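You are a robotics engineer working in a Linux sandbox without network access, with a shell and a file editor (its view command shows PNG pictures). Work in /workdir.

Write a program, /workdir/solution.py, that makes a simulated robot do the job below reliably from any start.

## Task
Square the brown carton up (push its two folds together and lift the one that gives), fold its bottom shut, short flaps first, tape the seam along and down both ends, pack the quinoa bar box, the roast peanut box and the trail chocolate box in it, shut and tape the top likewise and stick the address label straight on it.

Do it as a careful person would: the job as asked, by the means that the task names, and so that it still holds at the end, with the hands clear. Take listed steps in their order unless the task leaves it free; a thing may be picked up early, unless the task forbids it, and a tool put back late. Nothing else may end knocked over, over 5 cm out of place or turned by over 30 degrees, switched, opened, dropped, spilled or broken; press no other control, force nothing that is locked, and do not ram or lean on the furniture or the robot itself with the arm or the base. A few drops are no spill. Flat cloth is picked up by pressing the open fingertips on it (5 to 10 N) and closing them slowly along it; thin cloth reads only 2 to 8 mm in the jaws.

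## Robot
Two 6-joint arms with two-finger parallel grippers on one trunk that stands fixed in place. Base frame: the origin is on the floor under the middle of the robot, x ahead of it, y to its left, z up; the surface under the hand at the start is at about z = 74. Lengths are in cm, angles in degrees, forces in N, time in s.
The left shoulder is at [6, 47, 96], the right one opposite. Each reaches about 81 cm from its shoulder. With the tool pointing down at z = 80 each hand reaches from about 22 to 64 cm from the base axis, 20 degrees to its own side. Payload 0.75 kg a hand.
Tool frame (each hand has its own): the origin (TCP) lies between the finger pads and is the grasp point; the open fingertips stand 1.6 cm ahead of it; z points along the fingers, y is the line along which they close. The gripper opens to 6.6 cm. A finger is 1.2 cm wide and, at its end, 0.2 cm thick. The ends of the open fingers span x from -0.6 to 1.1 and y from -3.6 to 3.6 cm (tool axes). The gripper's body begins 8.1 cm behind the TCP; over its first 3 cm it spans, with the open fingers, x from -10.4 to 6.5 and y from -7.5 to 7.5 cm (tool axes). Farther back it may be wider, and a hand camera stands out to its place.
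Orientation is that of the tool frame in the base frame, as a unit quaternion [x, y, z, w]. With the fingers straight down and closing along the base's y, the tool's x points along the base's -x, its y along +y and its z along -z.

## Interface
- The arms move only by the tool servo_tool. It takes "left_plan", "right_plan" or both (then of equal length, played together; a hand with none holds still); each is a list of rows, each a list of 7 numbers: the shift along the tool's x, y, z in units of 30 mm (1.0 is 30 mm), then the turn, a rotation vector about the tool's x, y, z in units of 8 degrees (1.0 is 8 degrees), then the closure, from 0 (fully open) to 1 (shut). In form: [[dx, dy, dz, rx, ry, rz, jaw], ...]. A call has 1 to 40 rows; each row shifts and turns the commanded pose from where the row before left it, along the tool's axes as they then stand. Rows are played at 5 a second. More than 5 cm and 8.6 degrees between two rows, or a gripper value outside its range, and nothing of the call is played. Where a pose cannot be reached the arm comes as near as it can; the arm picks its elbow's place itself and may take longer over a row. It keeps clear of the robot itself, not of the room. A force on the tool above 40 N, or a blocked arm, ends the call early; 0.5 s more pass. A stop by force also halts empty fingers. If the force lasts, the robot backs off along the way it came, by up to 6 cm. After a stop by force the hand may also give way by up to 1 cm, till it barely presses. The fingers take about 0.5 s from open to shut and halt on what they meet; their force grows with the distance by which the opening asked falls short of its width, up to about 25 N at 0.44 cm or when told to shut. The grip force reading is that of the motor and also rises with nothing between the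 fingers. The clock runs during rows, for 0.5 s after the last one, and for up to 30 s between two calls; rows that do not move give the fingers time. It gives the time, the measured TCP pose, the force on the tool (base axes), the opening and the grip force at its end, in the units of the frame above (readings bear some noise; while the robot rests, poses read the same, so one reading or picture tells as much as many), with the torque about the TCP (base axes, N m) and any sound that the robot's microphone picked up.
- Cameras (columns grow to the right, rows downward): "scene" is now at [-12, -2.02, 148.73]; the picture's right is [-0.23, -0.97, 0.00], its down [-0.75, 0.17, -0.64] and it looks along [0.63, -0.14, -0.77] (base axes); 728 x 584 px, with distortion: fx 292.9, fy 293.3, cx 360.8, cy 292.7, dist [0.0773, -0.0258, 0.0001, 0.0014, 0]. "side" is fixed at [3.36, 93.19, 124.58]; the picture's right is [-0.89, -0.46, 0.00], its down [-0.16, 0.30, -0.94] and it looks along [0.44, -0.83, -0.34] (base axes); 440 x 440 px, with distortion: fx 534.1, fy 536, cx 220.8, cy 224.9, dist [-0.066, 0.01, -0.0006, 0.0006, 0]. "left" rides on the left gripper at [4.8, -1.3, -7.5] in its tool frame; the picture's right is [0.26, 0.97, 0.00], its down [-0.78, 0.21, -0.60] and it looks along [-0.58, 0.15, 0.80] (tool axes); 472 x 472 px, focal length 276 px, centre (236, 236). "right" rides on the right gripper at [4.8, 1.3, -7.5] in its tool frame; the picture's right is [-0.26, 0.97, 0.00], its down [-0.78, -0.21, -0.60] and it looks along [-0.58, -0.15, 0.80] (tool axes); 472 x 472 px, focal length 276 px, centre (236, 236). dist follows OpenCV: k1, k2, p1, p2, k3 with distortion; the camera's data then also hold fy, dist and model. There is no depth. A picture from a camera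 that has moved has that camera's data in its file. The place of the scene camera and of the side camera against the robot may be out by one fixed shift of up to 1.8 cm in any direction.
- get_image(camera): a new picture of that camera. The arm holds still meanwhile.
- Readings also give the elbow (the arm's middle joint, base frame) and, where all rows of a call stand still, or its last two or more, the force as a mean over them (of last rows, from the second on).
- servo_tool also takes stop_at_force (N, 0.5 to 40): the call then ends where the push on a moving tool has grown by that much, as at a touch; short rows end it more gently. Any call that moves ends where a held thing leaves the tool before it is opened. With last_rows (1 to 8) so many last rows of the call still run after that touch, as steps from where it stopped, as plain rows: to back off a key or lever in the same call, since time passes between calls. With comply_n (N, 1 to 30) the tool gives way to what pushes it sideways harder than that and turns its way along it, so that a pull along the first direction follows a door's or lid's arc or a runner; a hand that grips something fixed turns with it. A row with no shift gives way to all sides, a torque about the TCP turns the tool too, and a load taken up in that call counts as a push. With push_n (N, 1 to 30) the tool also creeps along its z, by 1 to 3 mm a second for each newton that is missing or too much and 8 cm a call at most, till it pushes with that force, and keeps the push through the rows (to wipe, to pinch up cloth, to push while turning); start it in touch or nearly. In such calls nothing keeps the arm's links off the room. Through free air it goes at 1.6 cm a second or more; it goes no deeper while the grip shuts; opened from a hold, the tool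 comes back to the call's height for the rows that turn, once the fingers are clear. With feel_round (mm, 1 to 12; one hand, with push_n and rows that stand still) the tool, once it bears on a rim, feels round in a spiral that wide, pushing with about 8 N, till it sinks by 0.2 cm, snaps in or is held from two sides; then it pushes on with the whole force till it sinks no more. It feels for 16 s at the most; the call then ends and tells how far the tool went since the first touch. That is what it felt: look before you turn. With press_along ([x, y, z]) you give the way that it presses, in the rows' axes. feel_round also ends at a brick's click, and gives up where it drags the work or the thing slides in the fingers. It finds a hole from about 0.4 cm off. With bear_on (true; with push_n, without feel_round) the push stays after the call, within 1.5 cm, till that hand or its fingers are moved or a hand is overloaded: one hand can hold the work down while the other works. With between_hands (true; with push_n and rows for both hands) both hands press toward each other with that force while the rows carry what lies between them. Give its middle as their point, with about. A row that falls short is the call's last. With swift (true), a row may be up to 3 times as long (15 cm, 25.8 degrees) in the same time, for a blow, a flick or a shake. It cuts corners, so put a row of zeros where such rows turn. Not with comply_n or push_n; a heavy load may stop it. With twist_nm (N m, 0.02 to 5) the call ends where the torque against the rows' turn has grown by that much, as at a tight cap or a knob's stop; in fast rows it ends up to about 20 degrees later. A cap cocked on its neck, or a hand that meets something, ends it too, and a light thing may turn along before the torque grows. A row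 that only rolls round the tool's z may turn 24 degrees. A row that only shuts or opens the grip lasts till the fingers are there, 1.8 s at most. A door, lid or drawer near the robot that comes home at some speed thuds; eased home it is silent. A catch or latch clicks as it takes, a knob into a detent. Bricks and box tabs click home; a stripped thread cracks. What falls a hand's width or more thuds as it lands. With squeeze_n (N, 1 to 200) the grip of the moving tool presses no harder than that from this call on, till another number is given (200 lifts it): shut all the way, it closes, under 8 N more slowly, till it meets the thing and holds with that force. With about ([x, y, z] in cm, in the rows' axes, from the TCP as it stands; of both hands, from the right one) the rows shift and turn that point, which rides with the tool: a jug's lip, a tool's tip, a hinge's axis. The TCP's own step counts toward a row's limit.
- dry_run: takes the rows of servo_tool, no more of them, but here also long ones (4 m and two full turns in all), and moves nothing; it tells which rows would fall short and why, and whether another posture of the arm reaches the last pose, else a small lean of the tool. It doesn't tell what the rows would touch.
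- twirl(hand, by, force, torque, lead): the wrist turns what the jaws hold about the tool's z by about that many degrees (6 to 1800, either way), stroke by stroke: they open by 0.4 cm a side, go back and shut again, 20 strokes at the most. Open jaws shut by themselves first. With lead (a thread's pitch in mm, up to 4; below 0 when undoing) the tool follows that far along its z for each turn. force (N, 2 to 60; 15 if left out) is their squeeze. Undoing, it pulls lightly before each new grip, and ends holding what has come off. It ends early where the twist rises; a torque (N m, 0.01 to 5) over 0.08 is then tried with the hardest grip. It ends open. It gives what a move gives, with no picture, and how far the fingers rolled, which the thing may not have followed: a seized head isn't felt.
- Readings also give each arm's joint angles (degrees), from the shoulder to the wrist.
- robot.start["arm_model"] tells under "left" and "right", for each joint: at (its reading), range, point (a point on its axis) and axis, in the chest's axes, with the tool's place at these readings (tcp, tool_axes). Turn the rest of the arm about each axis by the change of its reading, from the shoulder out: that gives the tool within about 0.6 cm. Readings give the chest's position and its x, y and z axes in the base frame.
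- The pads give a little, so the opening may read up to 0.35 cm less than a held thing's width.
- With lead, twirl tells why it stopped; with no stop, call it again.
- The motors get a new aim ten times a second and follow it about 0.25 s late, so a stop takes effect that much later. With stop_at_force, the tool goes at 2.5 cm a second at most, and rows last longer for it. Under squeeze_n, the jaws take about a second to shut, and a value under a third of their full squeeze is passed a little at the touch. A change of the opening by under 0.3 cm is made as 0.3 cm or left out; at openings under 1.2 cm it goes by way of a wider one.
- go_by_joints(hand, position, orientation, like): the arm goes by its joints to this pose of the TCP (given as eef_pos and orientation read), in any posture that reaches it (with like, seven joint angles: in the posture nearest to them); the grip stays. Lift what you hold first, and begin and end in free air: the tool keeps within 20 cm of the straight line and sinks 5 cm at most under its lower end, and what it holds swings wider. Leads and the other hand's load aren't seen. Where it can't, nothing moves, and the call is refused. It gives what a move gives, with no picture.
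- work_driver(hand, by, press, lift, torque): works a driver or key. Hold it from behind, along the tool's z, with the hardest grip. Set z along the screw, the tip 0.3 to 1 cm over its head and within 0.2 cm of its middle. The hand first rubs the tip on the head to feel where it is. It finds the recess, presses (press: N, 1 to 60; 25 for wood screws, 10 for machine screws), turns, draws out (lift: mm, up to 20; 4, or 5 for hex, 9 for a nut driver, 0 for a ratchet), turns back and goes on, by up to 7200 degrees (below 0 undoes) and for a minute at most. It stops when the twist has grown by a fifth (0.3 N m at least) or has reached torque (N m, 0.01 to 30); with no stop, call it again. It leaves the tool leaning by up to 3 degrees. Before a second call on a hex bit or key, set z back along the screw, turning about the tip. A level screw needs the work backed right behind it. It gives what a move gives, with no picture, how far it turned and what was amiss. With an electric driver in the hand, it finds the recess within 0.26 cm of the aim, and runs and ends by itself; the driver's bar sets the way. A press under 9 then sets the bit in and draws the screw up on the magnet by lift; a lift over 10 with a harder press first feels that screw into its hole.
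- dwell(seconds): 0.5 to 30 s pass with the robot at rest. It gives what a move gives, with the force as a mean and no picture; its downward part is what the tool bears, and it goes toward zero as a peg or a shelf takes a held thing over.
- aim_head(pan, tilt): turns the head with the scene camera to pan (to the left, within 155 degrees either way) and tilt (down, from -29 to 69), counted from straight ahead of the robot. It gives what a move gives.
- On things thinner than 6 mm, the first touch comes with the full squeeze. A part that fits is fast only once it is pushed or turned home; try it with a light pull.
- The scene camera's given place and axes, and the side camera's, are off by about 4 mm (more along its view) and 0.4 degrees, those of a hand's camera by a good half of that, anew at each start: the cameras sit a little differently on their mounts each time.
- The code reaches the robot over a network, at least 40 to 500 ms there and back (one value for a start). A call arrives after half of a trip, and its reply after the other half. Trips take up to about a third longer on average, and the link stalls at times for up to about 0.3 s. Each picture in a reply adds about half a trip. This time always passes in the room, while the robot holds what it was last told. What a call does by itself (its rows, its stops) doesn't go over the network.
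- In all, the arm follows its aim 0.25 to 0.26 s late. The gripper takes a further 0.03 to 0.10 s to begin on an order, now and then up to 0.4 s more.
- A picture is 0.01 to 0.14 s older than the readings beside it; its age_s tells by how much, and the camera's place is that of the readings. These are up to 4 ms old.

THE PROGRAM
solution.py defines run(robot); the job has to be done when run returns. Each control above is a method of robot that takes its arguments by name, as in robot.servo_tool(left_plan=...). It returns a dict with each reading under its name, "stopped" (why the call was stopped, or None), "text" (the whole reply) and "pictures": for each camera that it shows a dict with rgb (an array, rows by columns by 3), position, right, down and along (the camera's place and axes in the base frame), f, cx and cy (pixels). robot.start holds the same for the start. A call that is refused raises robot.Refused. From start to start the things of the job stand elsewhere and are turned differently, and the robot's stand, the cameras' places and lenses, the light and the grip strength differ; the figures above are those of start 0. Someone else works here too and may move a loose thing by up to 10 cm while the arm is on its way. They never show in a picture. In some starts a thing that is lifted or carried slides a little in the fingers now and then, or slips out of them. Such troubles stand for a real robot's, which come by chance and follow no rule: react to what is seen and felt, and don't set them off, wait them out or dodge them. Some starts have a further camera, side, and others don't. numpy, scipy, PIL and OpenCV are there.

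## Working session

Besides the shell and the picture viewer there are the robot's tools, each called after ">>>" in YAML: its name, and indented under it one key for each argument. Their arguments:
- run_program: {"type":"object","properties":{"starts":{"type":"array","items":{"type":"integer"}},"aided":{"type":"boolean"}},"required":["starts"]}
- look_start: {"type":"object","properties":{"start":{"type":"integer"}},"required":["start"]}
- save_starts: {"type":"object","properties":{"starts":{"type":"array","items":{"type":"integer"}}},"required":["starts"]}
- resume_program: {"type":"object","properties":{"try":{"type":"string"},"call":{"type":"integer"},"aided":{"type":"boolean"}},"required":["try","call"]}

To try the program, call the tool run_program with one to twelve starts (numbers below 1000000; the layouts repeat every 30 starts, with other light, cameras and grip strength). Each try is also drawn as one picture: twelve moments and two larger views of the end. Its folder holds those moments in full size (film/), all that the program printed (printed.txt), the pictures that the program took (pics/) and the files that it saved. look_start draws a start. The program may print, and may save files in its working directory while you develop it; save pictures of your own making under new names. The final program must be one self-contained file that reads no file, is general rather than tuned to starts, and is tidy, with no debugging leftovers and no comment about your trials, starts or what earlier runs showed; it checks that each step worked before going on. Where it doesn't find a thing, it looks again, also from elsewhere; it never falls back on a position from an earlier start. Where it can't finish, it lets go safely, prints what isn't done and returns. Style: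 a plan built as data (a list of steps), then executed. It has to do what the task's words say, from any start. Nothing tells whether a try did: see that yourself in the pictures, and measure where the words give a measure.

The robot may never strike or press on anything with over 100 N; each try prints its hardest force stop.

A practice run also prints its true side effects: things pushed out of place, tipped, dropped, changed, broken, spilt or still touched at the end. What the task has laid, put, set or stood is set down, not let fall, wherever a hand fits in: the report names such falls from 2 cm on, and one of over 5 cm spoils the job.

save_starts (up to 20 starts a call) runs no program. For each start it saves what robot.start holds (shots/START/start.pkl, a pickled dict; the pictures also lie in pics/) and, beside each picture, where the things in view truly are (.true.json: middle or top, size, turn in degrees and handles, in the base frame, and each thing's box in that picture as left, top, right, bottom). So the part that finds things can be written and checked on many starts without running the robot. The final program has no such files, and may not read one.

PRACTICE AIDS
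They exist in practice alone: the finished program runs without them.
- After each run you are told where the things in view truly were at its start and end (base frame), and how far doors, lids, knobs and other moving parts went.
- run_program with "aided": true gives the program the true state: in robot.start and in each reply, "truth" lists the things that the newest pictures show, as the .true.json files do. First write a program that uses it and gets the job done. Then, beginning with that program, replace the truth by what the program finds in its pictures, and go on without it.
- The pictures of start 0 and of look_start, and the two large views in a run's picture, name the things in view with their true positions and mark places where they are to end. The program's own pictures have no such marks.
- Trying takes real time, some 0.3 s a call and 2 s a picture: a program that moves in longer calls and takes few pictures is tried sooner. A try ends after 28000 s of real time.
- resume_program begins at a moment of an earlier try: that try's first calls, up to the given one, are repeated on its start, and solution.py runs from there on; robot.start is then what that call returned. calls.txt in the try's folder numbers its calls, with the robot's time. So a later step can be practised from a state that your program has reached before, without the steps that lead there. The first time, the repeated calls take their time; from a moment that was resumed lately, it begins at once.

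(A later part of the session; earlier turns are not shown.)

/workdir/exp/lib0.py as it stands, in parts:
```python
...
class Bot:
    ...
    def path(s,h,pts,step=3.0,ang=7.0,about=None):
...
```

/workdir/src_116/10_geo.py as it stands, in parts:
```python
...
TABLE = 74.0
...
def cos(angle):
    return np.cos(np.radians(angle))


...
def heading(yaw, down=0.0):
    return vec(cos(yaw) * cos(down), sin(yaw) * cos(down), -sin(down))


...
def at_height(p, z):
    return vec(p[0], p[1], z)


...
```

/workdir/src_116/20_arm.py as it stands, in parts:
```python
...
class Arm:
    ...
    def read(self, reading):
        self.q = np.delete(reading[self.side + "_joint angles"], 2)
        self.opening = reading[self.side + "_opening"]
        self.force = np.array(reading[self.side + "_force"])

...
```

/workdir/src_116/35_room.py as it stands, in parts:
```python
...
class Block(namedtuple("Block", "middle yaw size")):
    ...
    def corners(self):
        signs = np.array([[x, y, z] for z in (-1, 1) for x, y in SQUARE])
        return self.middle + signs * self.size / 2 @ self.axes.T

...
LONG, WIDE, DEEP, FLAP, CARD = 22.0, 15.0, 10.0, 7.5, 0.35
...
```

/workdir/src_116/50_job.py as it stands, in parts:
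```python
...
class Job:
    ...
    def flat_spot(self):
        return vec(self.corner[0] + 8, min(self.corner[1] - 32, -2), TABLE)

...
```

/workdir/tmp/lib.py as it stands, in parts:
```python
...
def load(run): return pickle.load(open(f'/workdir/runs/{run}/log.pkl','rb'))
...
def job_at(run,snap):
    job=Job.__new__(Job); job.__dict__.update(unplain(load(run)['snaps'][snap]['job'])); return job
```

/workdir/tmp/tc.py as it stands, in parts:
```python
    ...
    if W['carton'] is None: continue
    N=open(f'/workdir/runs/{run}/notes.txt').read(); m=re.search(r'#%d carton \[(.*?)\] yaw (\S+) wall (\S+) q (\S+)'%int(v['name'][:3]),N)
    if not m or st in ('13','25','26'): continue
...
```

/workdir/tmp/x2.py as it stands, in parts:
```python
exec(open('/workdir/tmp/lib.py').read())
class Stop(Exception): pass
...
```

```bash
cd /workdir && cat > tmp/gap.py <<'E'
exec(open('tmp/lib.py').read())
import re
pats=sys.argv[1:]
for d in sorted(sum((glob.glob(f'runs/{p}_start*') for p in pats),[])):
    run=os.path.basename(d)
    try: L=load(run)
    except Exception as e: continue
    if '5' not in L['snaps'] or '6' not in L['snaps']: continue
    j=job_at(run,'5'); lab=j.things['label']; c=job_at(run,'6').carton
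    txt=open(d+'/notes.txt').read(); txt=txt[txt.index('-- 5 '):txt.index('-- 6 ')]
    rows=[];last=None
    for m in re.finditer(r'#(\d+) carton \[(.*?)\] yaw (-?\d+) wall (\d+)',txt):
        if m[1]==last: continue
        last=m[1]
        mid=np.array(m[2].split(),float); yaw=float(m[3]); wall=float(m[4]); along=heading(yaw)
        fold=at_height(mid-along*(LONG+WIDE*cos(wall))/2,TABLE); far=heading(yaw+90)
        gap=((lab.corners()-fold)@far).min()-12.5
        e=fold-j.flat_spot()
        rows.append(f'[{e[0]:.1f} {e[1]:.1f} y{yaw:.0f} w{wall:.0f} g{gap:.1f}]')
    print(run,int(run.split('start')[1])%30,'rel',round(lab.corners()[:,0].min()-j.corner[0],1),' '.join(rows[1:]))
E
python3 tmp/gap.py 101 106 114 116
```

```text
101_start34 4 rel 24.1 [-1.3 -0.6 y-86 w2 g5.2] [-1.3 -0.6 y-86 w2 g5.2] [-1.0 1.1 y-86 w24 g4.8] [-1.2 2.8 y-85 w92 g4.9]
101_start40 10 rel 24.3 [-0.2 -0.4 y-91 w2 g3.8] [-0.2 -0.5 y-91 w2 g3.8] [0.5 1.5 y-92 w24 g3.0] [0.5 2.8 y-92 w92 g3.0]
101_start41 11 rel 23.1 [-0.2 0.1 y-90 w2 g2.8] [-0.2 0.1 y-90 w2 g2.8] [-0.3 2.3 y-91 w23 g2.9] [0.0 3.5 y-92 w92 g2.5]
101_start51 21 rel 24.5 [-2.1 -0.4 y-80 w1 g6.7] [-0.1 -0.3 y-85 w1 g4.5] [-0.1 -0.4 y-85 w1 g4.5] [-0.1 1.9 y-85 w22 g4.3] [-0.4 3.9 y-84 w91 g4.4]
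101_start53 23 rel 24.5 [1.4 -0.1 y-92 w1 g2.1] [1.4 -0.1 y-92 w1 g2.1] [1.3 2.3 y-92 w23 g2.3] [1.3 3.9 y-93 w92 g2.2]
106_start60 0 rel 25.4 [4.5 -0.8 y-101 w1 g-0.8] [0.0 0.1 y-91 w1 g4.8] [0.0 0.1 y-91 w1 g4.8] [1.0 2.3 y-90 w23 g3.9] [1.2 4.6 y-91 w90 g3.7]
106_start61 1 rel 22.0 [1.3 -0.8 y-94 w1 g-0.2] [1.3 -0.8 y-94 w1 g-0.2] [1.2 1.2 y-94 w24 g0.0] [1.0 2.5 y-94 w92 g0.3]
106_start63 3 rel 24.2 [-0.1 -0.1 y-87 w1 g4.3] [-0.1 -0.1 y-87 w1 g4.3] [0.1 1.7 y-88 w24 g3.8] [0.2 2.7 y-88 w93 g3.7]
106_start65 5 rel 22.3 [3.1 -0.6 y-94 w1 g-1.6] [-0.4 -0.1 y-87 w1 g2.4] [-0.4 -0.1 y-87 w1 g2.4] [0.4 2.2 y-88 w22 g1.5] [0.1 3.4 y-87 w93 g1.7]
106_start66 6 rel 25.1 [6.0 -1.1 y-104 w1 g-3.2] [-1.2 -0.5 y-92 w1 g5.5] [-1.2 -0.5 y-92 w1 g5.5] [-0.7 1.1 y-93 w23 g5.0] [-0.3 2.8 y-93 w92 g4.8]
106_start67 7 rel 25.9 [-1.8 -0.6 y-82 w2 g8.7] [-0.1 -0.1 y-88 w1 g5.9] [0.0 -0.1 y-88 w1 g5.8] [0.4 1.7 y-90 w25 g5.0] [0.4 3.1 y-90 w92 g5.0]
106_start72 12 rel 25.6 [0.1 -0.9 y-88 w1 g5.4] [0.1 -0.9 y-88 w1 g5.4] [-0.4 1.1 y-88 w24 g5.8] [-0.2 3.3 y-88 w89 g5.6]
106_start78 18 rel 24.0 [3.1 0.3 y-94 w2 g0.1] [-0.4 -0.1 y-87 w1 g3.9] [-0.4 -0.1 y-87 w1 g3.9] [-0.3 1.9 y-88 w24 g3.7] [-0.6 4.4 y-87 w90 g3.9]
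106_start79 19 rel 23.5 [8.2 -3.1 y-102 w1 g-6.9] [0.8 -0.4 y-92 w1 g2.0] [0.8 -0.4 y-92 w1 g2.0] [1.8 1.2 y-94 w24 g0.9] [1.8 2.7 y-94 w92 g1.0]
106_start85 25 rel 24.3 [3.8 -0.4 y-88 w1 g0.4] [-0.1 -0.1 y-86 w1 g4.4] [-0.1 -0.1 y-86 w1 g4.4] [-0.0 2.1 y-86 w24 g4.2] [-0.2 4.4 y-86 w90 g4.1]
106_start86 26 rel 24.6 [-0.2 -0.3 y-90 w1 g4.3] [-0.2 -0.3 y-90 w1 g4.3] [0.4 1.7 y-92 w24 g3.3] [0.5 2.7 y-92 w92 g3.3]
114_start301 1 rel 22.0 [-0.4 -0.6 y-90 w1 g1.9] [-0.4 -0.7 y-90 w1 g1.9] [-0.2 1.3 y-90 w24 g1.7] [-0.4 3.1 y-90 w90 g1.9]
114_start309 9 rel 22.1 [8.0 -0.2 y-106 w1 g-6.9] [-1.0 -0.1 y-88 w1 g2.6] [-1.0 -0.1 y-88 w1 g2.6] [-1.0 1.9 y-88 w22 g2.5] [-1.1 3.7 y-88 w92 g2.6]
114_start310 10 rel 24.1 [5.6 -1.3 y-105 w1 g-5.0] [0.0 -0.2 y-90 w1 g3.6] [0.0 -0.2 y-90 w1 g3.6] [-0.1 1.6 y-91 w25 g3.7] [-0.4 3.7 y-90 w88 g4.0]
114_start318 18 rel 24.0 [1.4 -0.0 y-92 w2 g2.1] [1.4 0.1 y-92 w2 g2.1] [2.4 2.0 y-93 w24 g1.1] [2.5 3.5 y-93 w93 g1.1]
114_start319 19 rel 23.4 [1.1 -0.4 y-92 w1 g1.6] [1.1 -0.4 y-92 w1 g1.6] [1.4 1.7 y-93 w24 g1.4] [1.6 3.5 y-93 w92 g1.2]
114_start320 20 rel 21.7 [0.5 -0.4 y-91 w1 g0.5] [0.5 -0.4 y-91 w1 g0.5] [0.1 1.8 y-91 w23 g1.0] [0.3 3.0 y-92 w92 g0.6]
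114_start344 14 rel 22.4 [-1.2 -0.6 y-84 w1 g3.7] [-0.7 -0.2 y-87 w2 g2.8] [-0.6 -0.3 y-87 w1 g2.8] [-0.0 1.3 y-88 w24 g2.1] [-0.4 3.3 y-87 w89 g2.4]
114_start354 24 rel 24.8 [1.4 -0.2 y-93 w3 g2.2] [1.0 -0.2 y-92 w2 g2.8] [1.4 1.6 y-93 w24 g2.3] [1.5 2.9 y-93 w93 g2.3]
114_start373 13 rel 22.6 [1.7 -2.3 y-93 w1 g0.0] [-0.1 0.7 y-89 w2 g2.1] [-0.1 0.7 y-89 w2 g2.1] [0.1 2.5 y-90 w24 g2.0] [0.4 3.9 y-92 w90 g1.6]
114_start375 15 rel 24.0 [-0.4 0.1 y-89 w1 g4.1] [-0.4 0.1 y-89 w1 g4.1] [-0.6 2.2 y-89 w24 g4.3] [-0.5 4.1 y-89 w90 g4.1]
114_start72 12 rel 25.5 [-0.3 -0.7 y-87 w1 g5.8] [-0.3 -0.7 y-87 w1 g5.8] [-0.3 1.3 y-88 w25 g5.6] [0.1 3.7 y-88 w88 g5.1]
114_start73 13 rel 22.4 [-3.6 -1.9 y-81 w1 g5.3] [0.0 0.2 y-90 w1 g1.9] [0.1 0.1 y-90 w1 g1.8] [0.3 2.1 y-90 w23 g1.6] [0.3 3.7 y-91 w90 g1.6]
116_start354 24 rel 24.7 [2.0 -0.0 y-94 w1 g1.3] [2.0 -0.0 y-94 w1 g1.3] [2.4 1.9 y-95 w25 g0.9] [2.4 3.1 y-95 w92 g0.9]
116_start373 13 rel 22.4 [-5.9 -1.9 y-72 w1 g6.7] [-0.3 0.1 y-89 w1 g2.2] [-0.3 0.1 y-89 w2 g2.2] [-0.7 1.8 y-89 w24 g2.6] [-0.5 3.2 y-90 w91 g2.4]
116_start402 12 rel 25.4 [-0.7 -0.8 y-85 w1 g6.6] [-0.9 -0.7 y-85 w2 g6.8] [-1.0 1.4 y-86 w22 g6.5] [-1.3 3.0 y-86 w91 g6.7]
116_start403 13 rel 22.4 [1.4 -0.7 y-94 w2 g0.1] [1.4 -0.7 y-94 w2 g0.1] [1.3 1.4 y-94 w25 g0.4] [2.0 2.7 y-96 w95 g-0.4]
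116_start404 14 rel 22.5 [-1.1 0.1 y-86 w2 g3.6] [-1.1 0.1 y-86 w2 g3.6] [-0.9 2.0 y-87 w25 g3.3] [-0.6 3.4 y-88 w92 g2.8]
116_start405 15 rel 24.0 [0.3 -0.3 y-91 w2 g3.0] [0.3 -0.3 y-91 w2 g3.0] [0.4 1.8 y-92 w24 g2.8] [-0.1 3.2 y-91 w92 g3.4]
116_start406 16 rel 22.9 [-2.5 -0.9 y-75 w1 g6.6] [-0.5 -0.4 y-85 w2 g3.5] [-0.5 -0.4 y-85 w2 g3.5] [-0.3 1.6 y-86 w24 g3.1] [-0.2 3.4 y-86 w91 g2.9]
116_start407 17 rel 22.1 [11.8 -2.7 y-108 w1 g-12.4] [2.2 -1.1 y-96 w2 g-0.9] [2.2 -0.9 y-96 w2 g-0.9] [2.5 1.5 y-96 w24 g-0.9] [2.6 2.9 y-96 w92 g-0.9]
116_start408 18 rel 23.9 [11.1 -1.4 y-98 w1 g-8.6] [0.1 0.1 y-90 w1 g3.3] [0.1 0.1 y-90 w1 g3.3] [0.8 1.9 y-91 w24 g2.7] [0.5 3.6 y-90 w92 g2.9]
116_start409 19 rel 23.3 [2.2 0.1 y-93 w1 g0.3] [2.2 0.1 y-93 w1 g0.3] [2.5 2.1 y-94 w23 g0.1] [2.5 4.0 y-94 w92 g0.2]
116_start410 20 rel 21.6 [-1.3 -0.5 y-86 w1 g3.3] [-1.3 -0.5 y-86 w1 g3.3] [-0.9 1.3 y-87 w24 g2.6] [-0.9 2.7 y-87 w93 g2.5]
116_start73 13 rel 22.4 [-7.7 -3.4 y-69 w1 g8.5] [0.0 -0.2 y-90 w1 g1.8] [0.0 -0.2 y-90 w1 g1.8] [-0.4 1.7 y-90 w24 g2.2] [-0.5 3.0 y-90 w92 g2.4]
```

```bash
cd /workdir && cat src/80_plan.py src/40_see.py
```

```text
# ---------------------------------------------------------------- the plan

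def closing(end):
    """The steps that shut and tape the carton's upper end."""
    to_fold, to_tape = (Job.swing, "folding", 91, 2.5), (Job.swing, "taping", 138)
    return [
        (f"fold the {end}'s right short flap", [(Job.splay, 2), to_fold, (Job.fold_short, "right", 3.0)]),
        (f"fold the {end}'s left short flap", [(Job.splay, 2), to_fold, (Job.fold_short, "left", -0.8)]),
        (f"press the {end}'s short flaps down", [to_fold, (Job.set_short,)]),
        (f"turn the carton for taping the {end}", [(*to_tape, 2.0)]),
        (f"fold the {end}'s long flaps", [(Job.free_long,), (*to_tape, 2.8), (Job.fold_long,)]),
        (f"tape the {end}", [(*to_tape, 2.8), (Job.lay_gun_ready,), (Job.tape,), (Job.check_tape,)]),
    ]


def plan():
    """The steps: what each achieves, and its actions.  An action checks its result, and a step that fails is begun again."""
    quinoa, peanut, chocolate = "quinoa bar box", "roast peanut box", "trail chocolate box"
    to_pack = (Job.swing, "packing", 174, 2.5)
    return [
        ("line up the cameras with the arms", [(Job.calibrate,)]),
        ("find the things", [(Job.take_stock,)]),
        *[(f"move the {name} out of the way", [(Job.set_aside, name, ahead, inset)])
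          for name, ahead, inset in ((peanut, 5, 4.3), (quinoa, 14.5, 5), (chocolate, 24, 6))],
        ("square the carton up", [(Job.draw_flat,), (Job.open_flat,), (Job.square_up,)]),
        ("stand it bottom up", [(Job.stand_up,)]),
        ("splay the bottom's long flaps", [(Job.splay,)]),
        *closing("bottom"),
        ("turn the carton over", [(Job.turn_over,)]),
        ("spread the top flaps", [to_pack, (Job.bend, (-58, -33), (-72, -41))]),
        *[(f"pack the {name}", [to_pack, (Job.pack, name, *place)])
          for name, *place in ((quinoa, 4.0, 0.7, 180, 13), (peanut, -2.4, 0.7, 180, -9), (chocolate, 1.4, 4.6, 90, 0))],
        ("raise the top flaps", [to_pack, (Job.bend, (6, -10), (10, -10))]),
        *closing("top"),
        ("stick the address label on", [(Job.stick_label,)]),
    ]


def carry_out(job, actions):
    """Try a step up to four times; gives None once it has worked, else the last trouble."""
    troubles, last = (Trouble, job.robot.Refused), None
    for job.attempt in range(4):
        try:
            for action, *arguments in actions:
                action(job, *arguments)
            return None
        except troubles as trouble:
            last = trouble
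        for _ in range(3):
            with suppress(*troubles):
                job.retreat()
                break
    return last


def run(robot):
    job, steps = Job(robot), plan()
    for number, (_, actions) in enumerate(steps):
        trouble = carry_out(job, actions)
        if trouble is not None:
            print(f"Stopped because {trouble}.  Not done: {'; '.join(what for what, _ in steps[number:])}.")
            return
    print("The carton is packed, taped and labelled.")


# ---------------------------------------------------------------- fitting models to pictures

def sample(image, pixels):
    if not pixels.size:
        return np.zeros(pixels.shape[:-1] + image.shape[2:])
    flat = pixels.reshape(-1, pixels.shape[-2], 2).astype(np.float32)
    return cv2.remap(image, flat, None, cv2.INTER_LINEAR).reshape(pixels.shape[:-1] + image.shape[2:])


def blur(image, sigma):
    return cv2.GaussianBlur(image.astype(np.float32), (0, 0), sigma)


def ramp(value, width):
    return np.clip(value / width + 0.5, 0, 1)


def climb(score, x, steps, halvings=3):
    """The nearest summit of a score, sought one coordinate at a time."""
    best = score(x)
    for scale in 0.5 ** np.arange(halvings + 1):
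        for _ in range(8):
            before = best
            for step in np.diag(steps)[np.flatnonzero(steps)] * scale:
                for trial in (x + step, x - step):
                    if (value := score(trial)) > best:
                        best, x = value, trial
                        break
            if best == before:
                break
    return best, x


def edge_field(rgb):
    """Each pixel's edge, as two harmonics of its direction; dense texture counts for little."""
    light = np.log(blur(rgb, 0.6) + 12)
    light = np.dstack([light.mean(2), 2 * (light[..., 0] - light[..., 1]), light[..., 1] - light[..., 2]])
    slope = cv2.Scharr(light, -1, 1, 0) + 1j * cv2.Scharr(light, -1, 0, 1)
    tensor = ((slope / 32) ** 2).sum(2) + 1e-12
    strength, direction = np.sqrt(abs(tensor)), tensor / abs(tensor)
    strength = strength / (blur(strength, 1.5) + 0.02)
    return np.dstack([part(strength * direction ** k) for k in (1, 2) for part in (np.real, np.imag)])


def visible_edges(view, panels):
    """Points on the edges of parallelograms that the view can see, and the harmonics of each point's edge.

    A panel that is seen edge-on counts for less, since its edges fall together.
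    """
    sides = np.roll(panels, -1, 1) - panels
    shares = (np.arange(8) + 0.5)[:, None] / 8
    points = (panels[:, :, None] + sides[:, :, None] * shares).reshape(-1, 3)
    steps = np.repeat(sides.reshape(-1, 3), len(shares), 0) / len(shares)
    to_local = np.linalg.inv(np.stack([sides[:, 0], sides[:, 1], unit(np.cross(sides[:, 0], sides[:, 1]))], 1))
    ends, eye = (points - panels[:, :1]) @ to_local, (view.origin - panels[:, :1]) @ to_local
    hits = ends + (eye - ends) * (ends[..., 2:] / (ends[..., 2:] - eye[..., 2:]))
    hidden = ((ends[..., 2] * np.sign(eye[..., 2]) < -0.45) & (abs(hits[..., :2] - 0.5) < 0.5).all(2)).any(0)
    seen = ~hidden & view.holds(points)
    facing = abs(eye[:, 0, 2]) / np.linalg.norm(view.origin - panels[:, 0], axis=1)
    points, steps = points[seen], (steps * np.repeat(np.interp(facing, [0, 0.2], [0.3, 1]), 4 * len(shares))[:, None])[seen]
    across = (view.project(points + steps / 2) - view.project(points - steps / 2)) @ [1j, -1]
    direction = (across / abs(across)) ** 2
    return points, np.stack([part(abs(across) * direction ** k) / 2 for k in (1, 2) for part in (np.real, np.imag)], 1)


def edge_score(view, field, panels, doubt):
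    points, harmonics = visible_edges(view, panels)
    return (sample(field, view.project(points)) * harmonics).sum() - doubt * 2 * np.hypot(*harmonics.T[:2]).sum()


def fit_carton(view, guesses, radius, turns, front):
    """The carton that best explains the view's edges, and the share of its edges seen.

    It is sought round some guesses, on a table whose front edge is given.
    """
    field = edge_field(view.rgb)
    coarse, fine = 2.5 * (blur(field, 2) - blur(field, 7)), 1.4 * (blur(field, 0.8) - blur(field, 5))
    shifts = np.array([(x, y, 0) for x, y in product(np.arange(-radius, radius + 1), repeat=2) if np.hypot(x, y) <= radius])

    def doubt(way):
        return np.interp(np.linalg.norm(way, axis=-1), [2.5, 6], [0, 24])

    leads = []
    for guess, angle in product(guesses, turns):
        guess = guess._replace(axes=turn(Z, angle) @ guess.axes).resting(guess.middle)
        points, harmonics = visible_edges(view, guess.panels())
        scores = (sample(coarse, view.project(points + shifts[:, None])) * harmonics).sum((1, 2)) - doubt(shifts)
        scores[abs(guess.middle[0] + shifts[:, 0] - front - 15) > 15] = 0
        leads.append((scores.max() - 0.3 * np.hypot(*harmonics.T[:2]).sum(), guess.resting(guess.middle + shifts[scores.argmax()])))

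    def refine(lead):
        def carton(x):
            lean = wrap(yaw_of(lead.axes[2]) + 90 - x[3], 180) * lead.on_end
            return Carton(None, turn(Z, x[2]) @ lead.axes @ turn(Z, lean), x[3], x[4:]).resting(x)

        def score(x, scale=fine):
            surprise = abs(x[3] - lead.wall) * (not lead.lying) + np.interp(abs(x[4:] - lead.flaps), [0, 20, 45], [0, 2.5, 20]).sum()
            return edge_score(view, scale, carton(x).panels(), 0.2) - surprise - 1e3 * (x[3] < 1)

        loose, sideways = (lead.flaps < 90) & lead.upper, (lead.flaps < 90) & lead.on_end
        steps = np.r_[0.4, 0.4, 2, 2, 6 * sideways]
        x = climb(partial(score, scale=coarse), np.r_[lead.middle[:2], 0, lead.wall, lead.flaps], steps, 0)[1]
        for _ in range(2):
            x = climb(score, x, steps / 2, 1)[1]
            x = max((x + angle * np.r_[lead.axes[:2, 0] * pivot * sin(1), 0, 1, np.zeros(8)]
                     for pivot in (-WIDE / 2, WIDE / 2) for angle in range(-14, 15)), key=score)
            for k in 4 + np.flatnonzero(loose):
                x = max((np.r_[x[:k], angle, x[k + 1:]] for angle in (x[k], *range(-72, 91, 3))), key=score)
        best, x = climb(score, x, np.r_[steps[:4] / 2, 2 * (loose | sideways)], 2)
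        return best, carton(x)

    fits = [refine(lead) for _, lead in sorted(leads, key=lambda lead: -lead[0])[:max(3, radius // 4)]]
    best, found = max(fits, key=lambda fit: fit[0] - doubt([fit[1].middle - guess.middle for guess in guesses]).min())
    return found, 0.2 / (1 - best / edge_score(view, fine, found.panels(), 0))


def colours(rgb):
    """Hue, saturation and brightness."""
    return cv2.split(cv2.cvtColor(blur(rgb, 0.5) / 255, cv2.COLOR_RGB2HSV))


def tinted(rgb, tint):
    """How surely each pixel has a tint, given as hue, spread of the hue and least saturation."""
    hue, saturation, brightness = colours(rgb)
    return ramp(tint[1] - abs(wrap(hue - tint[0])), 5) * ramp(saturation - tint[2], 0.1) * ramp(saturation * brightness - 0.11, 0.04)


def patches(view, mask, height, count=4):
    """Where the largest patches of a mask lie, if they are at a given height."""
    _, _, stats, centres = cv2.connectedComponentsWithStats(mask.astype(np.uint8))
    largest = [k for k in 1 + np.argsort(-stats[1:, 4])[:count] if stats[k, 4] > 25]
    return [view.on_plane(centres[k], height)[0] for k in largest]


def within(view, block):
    """Mask of the pixels that look into a block."""
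    mask = np.zeros(view.rgb.shape[:2], np.uint8)
    return cv2.fillConvexPoly(mask, cv2.convexHull(view.project(block.corners()).astype(np.int32)), 1) > 0


def cover(view, sums, points):
    """The integral of an image over the outline of a convex body, in square cm; sums is the image summed along its rows."""
    a = cv2.convexHull(view.project(points).astype(np.float32))[:, 0]
    b, top, height = np.roll(a, -1, 0), a[:, 1].min(), np.ptp(a[:, 1])
    rows = top + height * (np.arange(40) + 0.5) / 40
    shares = (rows[:, None] - a[:, 1]) / (b[:, 1] - a[:, 1] + 1e-9)
    columns, crossed = (a[:, 0] + shares * (b - a)[:, 0] - 0.5).clip(0, sums.shape[1] - 1), abs(shares - 0.5) <= 0.5
    left, right = np.where(crossed, columns, np.inf).min(1), np.where(crossed, columns, 0).max(1)
    pixel = (points.mean(0) - view.origin) @ view.axes[:, 2] / view.matrix[0, 0]
    return (sample(sums, np.c_[right, rows]) - sample(sums, np.c_[left, rows])).mean() * height * pixel ** 2


def best_fit(score, guesses, step=0.8):
    """The best block that can be had by sliding and turning one of the guesses, with its score."""
    def refine(guess):
        def moved(x):
            return guess._replace(middle=guess.middle + guess.axes @ at_height(x, 0), yaw=guess.yaw + x[2])

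        best, x = climb(lambda x: score(moved(x)), np.zeros(3), step * vec(1, 1, 8), 4)
        return best, moved(x)

    return max(map(refine, sorted(guesses, key=score)[-8:]), key=lambda fit: fit[0], default=(0.0, None))


def find_corner(view):
    """The table's near left corner, where its pale top ends."""
    xs, ys = np.arange(20, 62, 0.25), np.arange(-10, 50, 0.25)
    pale = sample(blur(view.rgb[..., 2], 0.8), view.project(np.stack(np.meshgrid(xs, ys, TABLE, indexing="ij"), -1)[:, :, 0]))
    front = np.median(np.gradient(pale, axis=0)[:90, :110], 1).argmax()
    return vec(xs[front], ys[100 + np.median(np.gradient(pale, axis=1)[front + 4:, 100:], 0).argmin()], TABLE)


def edge_length(view, spot):
    """Gives a function that tells how many cm of some panels' edges are seen, for things about as far away as a spot."""
    pixel, field = np.linalg.norm(spot - view.origin) / view.matrix[0, 0], edge_field(view.rgb)
    sigma = max(0.2 / pixel, 1)
    field = blur(field, sigma) - blur(field, 6 * sigma)
    return lambda panels: pixel * edge_score(view, field, panels, 0.1 / sigma)


def fit_box(view, name, region):
    """A small box, found by its colour within a region of the picture; None if it is not there."""
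    size, tint = BOXES[name]
    colour, (_, saturation, brightness) = tinted(view.rgb, tint) * region, colours(view.rgb)
    glare = ramp(0.2 - saturation, 0.08) * ramp(brightness - 0.6, 0.1) * region
    spots = patches(view, colour > 0.5, TABLE + 2)
    if not spots:
        return None
    sums, edges = np.cumsum(np.maximum(2 * colour, 1.3 * glare) - 1, 1), edge_length(view, spots[0])

    def lying(sides):
        guesses = [Block(at_height(spot + ahead * unit(spot - view.origin), TABLE + sides[2] / 2), yaw, sides)
                   for spot, ahead, yaw in product(spots, (0, 3, 6), range(0, 180, 20))]
        return best_fit(lambda box: cover(view, sums, box.corners()) + 2 * edges(box.panels()) - 5 * (sides[2] > size[2]), guesses)

    best, box = max((lying(size[way]) for way in ([0, 1, 2], [0, 2, 1], [1, 2, 0])), key=lambda fit: fit[0])
    return box if best > 25 and cover(view, np.cumsum(colour, 1), box.corners()) > 4 else None


def fit_label(view, around):
    """The label on its grey feeder, sought round a spot, or None: all along its outline it is lighter than what lies outside, and no bluer."""
    light, outline = np.log(blur(view.rgb, 0.6) + 20), np.vstack(np.linspace(SQUARE, np.roll(SQUARE, 1, 0), 9)[1:-1])
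    spots = around + np.array([(x, y, 0) for x, y in product(np.arange(-17, 17, 0.7), repeat=2)])

    def lead(yaw):
        inner, outer = (sample(light, view.project(spots[:, None] + outline * (LABEL[:2] / 2 + out) @ turn(Z, yaw).T[:2])).T for out in (-0.7, 0.8))
        red, green, blue = inner - outer
        shares = (ramp(green - 0.04, 0.05) * ramp(0.1 + red - blue, 0.1) * ramp(inner[2] - 4.9, 0.2)).mean(0)
        return shares.max(), Block(spots[shares.argmax()], yaw, LABEL)

    share, label = max(map(lead, range(-60, 61, 6)), key=lambda fit: fit[0])
    edges = edge_length(view, label.middle)
    length, label = best_fit(lambda label: edges(label.panels()[:1]), [label], 0.4)
    return label if share + length / 50 > 0.85 else None


def fit_gun(view, region, side=1):
    """The tape gun lying on the table with its red hub up (side 1) or with its dark plate up (side -1), or None."""
    red, (_, saturation, brightness) = tinted(view.rgb, RED) * region, colours(view.rgb)
    dark = ramp(0.18 - saturation * brightness, 0.06) * ramp(0.22 - abs(brightness - 0.36), 0.06) * region
    reds, darks, partly_red = np.cumsum([red - 0.5, dark - 0.5, red - 0.3], 2)      # the rest of the gun may hide half of its handle
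    parts = ((HANDLE, partly_red), (HUB, reds) if side > 0 else (PLATE, darks))
    guesses = [Block(at_height(spot - turn(Z, yaw) @ (part.mean(0) * vec(1, side, 0)), TABLE + GUN[2] / 2), yaw, GUN)
               for spot, part, yaw in product(patches(view, red > 0.5, TABLE + GUN[2]), (HUB, HANDLE), range(-180, 180, 8))]

    def scores(gun):
        return np.array([cover(view, sums, gun.middle + part * vec(1, side, side) @ gun.axes.T) for part, sums in parts])

    _, gun = best_fit(lambda gun: scores(gun).sum(), guesses, 0.4)
    return gun if gun and (scores(gun) > (2 if view.arm is None else 10, 6)).all() else None


def fit_held_gun(view, middle, axes):
    """Where the gun truly is in the hand, near where it is thought to be: its middle, its axes and how well it was seen."""
    _, saturation, brightness = colours(view.rgb)
    known = np.maximum(ramp(brightness - 0.55, 0.1), ramp(saturation - 0.4, 0.1) * ramp(brightness - 0.15, 0.05)).astype(np.float32)
    red = tinted(view.rgb, RED)

    def contrast(image, sigma):
        return np.cumsum(known * (image - blur(image * known, sigma) / (blur(known, sigma) + 1e-3)), 1)

    def placed(x):
        turned = axes @ turn(np.r_[0, x[3:]])
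        return middle + axes @ (GUN_GRIP + x[:3]) - turned @ GUN_GRIP, turned

    def score(x):
        place, turned = placed(x)
        return sum(cover(view, sums, place + part @ turned.T) for part, sums in parts) - ((x / vec(1.5, 0.6, 0.6, 12, 4)) ** 2).sum()

    x = np.zeros(5)
    for sigma, step in ((9, 1.0), (3, 0.25)):
        vivid, reds = contrast(2 * saturation.clip(0.3), sigma), contrast(red, sigma)
        parts = (ROLL, vivid), (BAND, 2 * vivid), (HUB, reds)
        x = max((x + vec(0, 0, 0, pivot * step, 0) for pivot in range(-9, 19, 3)), key=score)
        best, x = climb(score, x, step * vec(0.6, 0.6, 0.6, 2, 2), 3)
    return *placed(x), best


def taped(view, spots, across):
    """Whether tape lies at each of some spots on the seam's line: it differs in colour from the card on both sides."""
    saturation = colours(view.rgb)[1]
    card_left, left, right, card_right = sample(saturation, view.project(spots + vec(-4, -1.3, 1.3, 4)[:, None, None] * across))
    return (abs(left + right - card_left - card_right) > 0.15) & view.holds(spots)


def paler(view, patch, other):
    """Whether one flat patch has much less colour than another."""
    grid, saturation = np.array([(x, y, 0) for x, y in product(np.linspace(-0.3, 0.3, 12), repeat=2)]), colours(view.rgb)[1]
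    here, there = (sample(saturation, view.project(p.middle + grid * p.size @ p.axes.T)) for p in (patch, other))
    return np.median(here) < 0.6 * np.median(there)
```

```bash
cd /workdir && cat tmp/sub.py tmp/tlab.py tmp/gath.py tmp/fall.sh tmp/mc.sh; cat src/20_arm.py src/37_poses.py
```

```text
def sub(p,*pairs):
    s=open(p).read()
    for a,b in zip(pairs[::2],pairs[1::2]):
        assert s.count(a)==1,(p,a,s.count(a)); s=s.replace(a,b)
    open(p,'w').write(s)
def cut(p,a,b,new):
    s=open(p).read(); i=s.index(a); j=s.index(b,i) if b else len(s); open(p,'w').write(s[:i]+new+s[j:])
from lib import *
import lib
V=pickle.load(open('/workdir/tmp/allviews.pkl','rb'))
INFO=[None]
src=open('/workdir/src/40_see.py').read(); src=src[src.index('def fit_label'):src.index('def fit_gun')].replace('    return label if share','    INFO[0]=vec(share*100,2*length,share*100+2*length),; return label\n    return label if share'); exec(src)
for n in ('562l','565r'):
    j=job_at('114_start73','5'); f=fit_label(named('114_start73',n), j.corner + vec(26, -30, FEEDER[2])); print(n,INFO[0],f.middle-j.things['label'].middle,f.yaw-j.things['label'].yaw)
for r,n in (('114_start354','256l'),('114_start354','259r'),('114_start373','409l'),('114_start373','412r')):
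    j=job_at(r,'5'); f=fit_label(named(r,n), j.corner + vec(26, -30, FEEDER[2])); print(n,INFO[0],f.middle-j.things['label'].middle,f.yaw-j.things['label'].yaw)
byrun={}
for r,v in V:
    if v['side'] is None and v['step'][:2] in ('1 ','26') and 'trouble' not in v['name']: byrun.setdefault(r,[]).append(v)
done=set(); ims=[]
for r in sorted(byrun)[::-1]:
    s=r.split('start')[1]; vs=byrun[r]; a=[v for v in vs if v['step'].startswith('1 ')][:1]; b=[v for v in vs if v['step'].startswith('26')]
    if s in done or len(b)<3: continue
    done.add(s); o=r
    for v,gain in [(v,1) for v in a+[b[0],b[-2],b[-1]]]+([(b[0],1.12),(b[-1],1.12)] if s in('73','320','309') else []):
        w=view(r,v); w.rgb=(w.rgb*gain).clip(0,255).astype(np.uint8); c=b[0]['world']['corner']; lab=unplain(b[-1]['world'])['things']['label']
        f=fit_label(w, c + vec(26, -30, FEEDER[2]))
        o+=' | '+('-' if f is None else '%3.0f d%.1f/%.0f'%(INFO[0][0][2],np.linalg.norm(f.middle-lab.middle),f.yaw-lab.yaw))
    print(o,flush=True)

from lib import *
out=[]
for d in sorted(glob.glob('/workdir/runs/*/log.pkl')):
    run=d.split('/')[-2]
    if int(run.split('_')[0])<60: continue
    try: L=load(run)
    except Exception as e: continue
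    for v in L['views']:
        if 'world' in v and os.path.exists(f'/workdir/runs/{run}/'+v['name']): out.append((run,v))
pickle.dump(out,open('/workdir/tmp/allviews.pkl','wb')); print(len(out), len({r for r,_ in out}))
seen=set()
for run,v in out:
    g=(v['truth'] or {}).get('red tape gun')
    if g and v['side'] is None and g['centre'][2]<80:
        d=vec(*g['centre'])-g['handles'][0]; y=yaw_of(d)
        if abs(wrap(y-15))>40 or abs(g['tilt'])>100:
            k=(run,round(y/10))
            if k not in seen: seen.add(k); print(run,v['name'],g['centre'],round(y),g['tilt'])
export OMP_NUM_THREADS=1; for s in ${@:-0 1 2 3 4 5 6 7 8 9 10 11}; do echo $s; done | xargs -P2 -I{} sh -c 'echo "{}: $(python3 tmp/fake.py {} 2>&1 | cut -c1-400 | tail -4)"'
export OMP_NUM_THREADS=1; seq $1 $2 | xargs -P2 -I{} sh -c 'echo "{}: $(SEED={} python3 tmp/fake.py 1 2>&1 | cut -c1-400 | grep -v "^end at call.*26 stick_label $" | tail -5)"' | grep -v ": $"

# A waypoint: tool centre, tool axes, opening (None keeps each as it is) and the force to bear with.
Pose = namedtuple("Pose", "p axes gap push", defaults=(None, None, None, np.zeros(3)))


def tip_pose(tip, axes, gap=None, push=np.zeros(3)):
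    return Pose(tip - axes[:, 2] * TIP, axes, gap, push)


class Arm:
    """One arm in true coordinates; zero errors, friction and sag are allowed for in what it is told."""

    def __init__(self, side, reading):
        self.side = side
        self.zero = np.zeros(6)         # true minus read joint angles
        self.mount = np.zeros(6)        # shift and turn of the hand camera on its mount
        self.drift = np.zeros(6)        # direction in which each joint last moved
        self.lever = Z * TIP            # where a push acts, in the tool's axes
        self.read(reading)
        self.gap = OPEN if self.opening > OPEN - 0.4 else 0.0
        self.settle()

    def read(self, reading):
        self.q = np.delete(reading[self.side + "_joint angles"], 2)
        self.opening = reading[self.side + "_opening"]
        self.force = np.array(reading[self.side + "_force"])

    @property
    def pose(self):
        return Pose(*forward(self.side, self.q + self.zero), self.gap)

    @property
    def tip(self):
        return self.pose.p + self.pose.axes[:, 2] * TIP

    @property
    def lag(self):
        """How far the point where the tool bears is held back from its goal."""
        return self.goal.p - self.pose.p + (self.goal.axes - self.pose.axes) @ self.lever

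    def aim_for(self, q):
        return forward(self.side, q + FRICTION * self.drift - sag(q))

    def settle(self):
        """Take the present pose as the goal; true while nothing but a carried load acts on the tool."""
        self.goal, self.aim, self.strain = self.pose, self.aim_for(self.q), np.zeros(6)

    def joints_for(self, pose):
        """Joint angles of a pose, wound up so far that the soft joints bear its push."""
        q = inverse(self.side, pose.p, pose.axes)
        spindles, places = linkage(q)[2:]
        point, push = MIRROR[self.side] @ (pose.p + pose.axes @ self.lever), MIRROR[self.side] @ pose.push
        return q + self.strain + GIVE * (np.cross(point - places, push) * spindles).sum(1)

    def stiffen(self, normal=None):
        """Wind the joints up by what they lag, against a force that was not foreseen; not along a given normal."""
        q = inverse(self.side, *self.goal[:2])
        if normal is None:
            self.strain = np.clip(self.strain + 0.8 * (q - self.q - self.zero) * (STRAIN > 0), -STRAIN, STRAIN)
        else:
            short = inverse(self.side, self.goal.p + self.lag - normal * (self.lag @ normal), self.goal.axes) - q
            self.strain = np.clip(self.strain + 0.7 * short, -STRAIN[0], STRAIN[0])

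    def row(self, pose):
        q = self.joints_for(pose)
        self.drift = np.clip(self.drift + (q - self.joints_for(self.goal)) / 0.15, -1, 1)
        (p0, axes0), (p1, axes1) = self.aim, self.aim_for(q - self.zero)
        self.goal, self.aim, self.gap = pose, (p1, axes1), pose.gap
        return [*map(float, axes0.T @ (p1 - p0) / 3), *map(float, turn_of(axes0.T @ axes1) / 8), 1 - pose.gap / OPEN]

    def through(self, *stops):
        """Waypoints that take the joints evenly from one set of angles to the next."""
        stops = [inverse(self.side, *self.pose[:2]), *stops]
        return [Pose(*forward(self.side, q)) for a, b in zip(stops, stops[1:])
                for q in np.linspace(a, b, int(abs(b - a).max() / 6) + 2)[1:]]

    def leg(self, start, end):
        """Waypoints between two poses: on a straight line if the joints can follow it, else joint by joint."""
        q0, q1 = inverse(self.side, *start[:2]), inverse(self.side, *end[:2])
        count = int(max(abs(q1 - q0).max() / 12, np.linalg.norm(end.p - start.p) / 6)) + 2
        shares, spin = np.linspace(0, 1, count + 1), turn_of(start.axes.T @ end.axes)
        curved = [Pose(*forward(self.side, q0 + (q1 - q0) * t), end.gap) for t in shares]
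        straight = [Pose(start.p + (end.p - start.p) * t, start.axes @ turn(spin, t) if np.linalg.norm(spin) < 20 else pose.axes, end.gap)
                    for t, pose in zip(shares, curved)]
        joints = np.array([inverse(self.side, *pose[:2]) for pose in straight])
        fits = reach(self.side, straight) > min(reach(self.side, [start, end]) - 1, 0) and abs(np.diff(joints, axis=0)).max() < 30
        return (straight if fits else curved)[1:-1] + [end]


class Body:
    """Moves one or both arms through waypoints."""

    def __init__(self, robot):
        self.robot, self.sounds, self.stirred = robot, "", True
        self.left, self.right = self.arms = Arm("left", robot.start), Arm("right", robot.start)

    def move(self, paths, step=3.0, swing=6.0, free=True, alarms=2, **options):
        """Play {arm: waypoints} in step with each other.  Give free=False for a move that begins in contact.

        The move goes on after so many false alarms of force from a nearly straight arm.
        """
        for arm in paths:
            if free:
                arm.settle()
        tracks = {arm: [arm.goal] for arm in paths}
        for k in range(max(map(len, paths.values()))):
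            legs = {}
            for arm, path in paths.items():
                a, b = tracks[arm][-1], path[min(k, len(path) - 1)]
                b = Pose(*(old if new is None else new for old, new in zip(a, b)))
                legs[arm] = a, b, turn_of(a.axes.T @ b.axes)
            count = int(max(max(np.linalg.norm(b.p - a.p) / step, np.linalg.norm(w) / swing,
                                np.linalg.norm(b.push - a.push) / 3) for a, b, w in legs.values()) + 0.95) or 1
            for arm, (a, b, w) in legs.items():
                tracks[arm] += [Pose(a.p + (b.p - a.p) * t, a.axes @ turn(w, t), b.gap, a.push + (b.push - a.push) * t)
                                for t in np.arange(1, count + 1) / count]
        for arm, track in tracks.items():
            if reach(arm.side, track) < min(reach(arm.side, [arm.pose, arm.goal]) - 1, -2.5):
                raise Trouble(f"the {arm.side} arm cannot reach that far")
        for k in range(1, len(next(iter(tracks.values()))), 40):
            plans = {arm.side + "_plan": [arm.row(pose) for pose in track[k:k + 40]] for arm, track in tracks.items()}
            elbows = {arm: arm.q[2] for arm in paths}
            stopped = self.note(self.robot.servo_tool(**plans, **options))["stopped"]
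            if stopped:
                rest = {arm: [arm.goal] for arm in self.arms}
                for arm in self.arms:
                    arm.settle()
                alarm = re.search(r"row (\d+) \((\w+) hand\): the force", stopped)
                if not (alarm and alarms and any(arm.side == alarm[2] and min(elbows[arm], arm.q[2]) < STRAIGHT for arm in paths)):
                    raise Trouble("the move was stopped: " + stopped)
                rest.update({arm: track[k + int(alarm[1]) - 1:] or track[-1:] for arm, track in tracks.items()})
                return self.move(rest, min(step, 1.0), swing, alarms=alarms - 1, **options)

    def insist(self, paths, normal=None, **options):
        """Play waypoints one by one, each time making up for the lag so far."""
        for stage in zip(*paths.values()):
            self.move({arm: [pose] for arm, pose in zip(paths, stage)}, free=False, **options)
            for arm in paths:
                arm.stiffen(normal)

    def relax(self):
        for arm in self.arms:
            arm.strain = np.zeros(6)

    def go(self, arm, *path, **options):
        self.move({arm: path}, **options)

    def fly(self, goals):
        """Take {arm: pose} through free air."""
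        self.move({arm: arm.leg(arm.pose, pose) for arm, pose in goals.items()})

    def wait(self, seconds):
        self.note(self.robot.dwell(seconds=seconds))

    def note(self, reply):
        for arm in self.arms:
            arm.read(reply)
        self.sounds, self.stirred = self.sounds + str(reply.get("heard") or ""), True
        return reply



# ---------------------------------------------------------------- hand poses

# A way to bear on a flap: whether it is a short one, the finger that bears (1 upper, -1 lower, 0 both abreast), the opening,
# and the fingers' pitch and their distance from the crease as the flap goes down.  Only the pads grip: a finger's back skids.
Touch = namedtuple("Touch", "short finger gap pitches levers")
HOOK = Touch(True, -1, 4.6, [50] * 4, [6] * 3)                      # folds with the lower pad
PROP = Touch(True, -1, OPEN, [55] * 4, [6] * 3)                     # backs the carton with the lower pad
TUCK = Touch(True, 0, OPEN, [15, 32, 45, 72], [6, 4.2, 3.6])        # presses a flap into the carton
ASTRIDE = Touch(False, 1, OPEN, [22, 53, 51, 51], [6, 4.6, 4.6])    # the lower finger ends on the wall and can brace it
POKE = Touch(False, 0, 0.0, [22, 31, 38, 38], [6, 4.6, 4.6])


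def flap_press(side, rim, yaw, touch):
    """How a hand folds the flap on its side: gives its pose as a function of the flap's angle."""
    out = heading(yaw if touch.short else yaw - 90) * (1 if side == "left" else -1)
    half, moment = (LONG / 2, 22) if touch.short else (WIDE / 2, 30)

    def press(skew, flip, angle, share=1.0, off=0.0, radius=None, brace=0.0):
        up, normal = Z * cos(angle) - out * sin(angle), out * cos(angle) + Z * sin(angle)
        pitch, lever = np.interp(angle, [0, 50, 90, 152], touch.pitches), np.interp(angle, [30, 100, 135], touch.levers)
        axes, lower = frame(heading(yaw_of(-out) + skew, pitch), x=-Z), heading(yaw_of(-out), pitch + 90)
        if touch.finger:
            axes = turn(lower, -skew) @ frame(heading(yaw_of(-out), pitch), y=flip * lower)
        tip = rim + out * half + up * (radius or lever) + normal * (CARD + off + 0.6 * abs(axes[:, 0] @ normal))
        push = (normal + Z * (0 if radius else 0.3 * max(cos(angle), 0))) * share * moment / lever + out * brace * moment / touch.levers[0]
        return tip_pose(tip + touch.finger * lower * touch.gap / 2, axes, touch.gap, -push)

    def room(style):
        stages = [(0, 0, 3), (0, 0, 0, 3), (25,), (50, 0, 2.5), (50,), (90,)] + [(152,)] * (touch is TUCK)
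        return min(reach(side, [press(*style, *stage) for stage in stages]), 7) - abs(style[0]) / 15

    return partial(press, *max(product((0,) if touch.short else range(0, 50, 5), (1, -1)), key=room))


def flap_pinch(side, rim, yaw, angle, flip, along=0.0, skew=0.0):
    """A hand pinching the edge of the long flap on one side."""
    out = heading(yaw - 90 if side == "left" else yaw + 90)
    up = Z * cos(angle) - out * sin(angle)
    return Pose(rim + out * (WIDE + CARD) / 2 + heading(yaw) * along + up * (FLAP - 2.2),
                frame(-up, x=flip * heading(yaw)) @ turn(Y, skew), 0.0)


def straddle(rim, yaw, up=0.0, force=0.0):
    """The left hand with a fingertip on each long flap."""
    return tip_pose(rim + heading(yaw) * 4 + Z * (0.75 + up), frame(heading(yaw + 180, 55), x=-Z), OPEN, -Z * force)


def steady(rim, yaw, up=0.0, force=0.0):
    """The left hand on the left flap, out of the tape gun's way."""
    poses = [tip_pose(rim + heading(yaw - 90) * 5.8 + heading(yaw) + Z * (0.8 + up), frame(heading(yaw + 90 + skew, 45), x=-Z), 0.0, -Z * force)
             for skew in (45, 35, 25, 15, 0)]
    return poses[max([0] + [k for k, pose in enumerate(poses) if reach("left", [shifted(pose, Z * (4 - up))]) > 6])]


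def handle_grip(spot, yaw, pitch, flip=1):
    """A hand that holds the tape gun's handle from above."""
    return Pose(spot, frame(heading(yaw, pitch), y=flip * heading(yaw + 90)), 0.0)


def label_grip(label, skew, up=0.0, gap=0.0):
    """The left hand pinching a label's near edge, lifted along the arc of peeling."""
    tip = label.middle + label.axes @ vec(1.2 - LABEL[0] / 2 + min(up, 6.5) ** 2 / 21, 1.5 * sin(skew), 0.3 + up)
    return tip_pose(tip, label.axes @ turn(Y, 17 + min(up, 4) * 2.5) @ frame(heading(-skew), y=-Z), gap)
```

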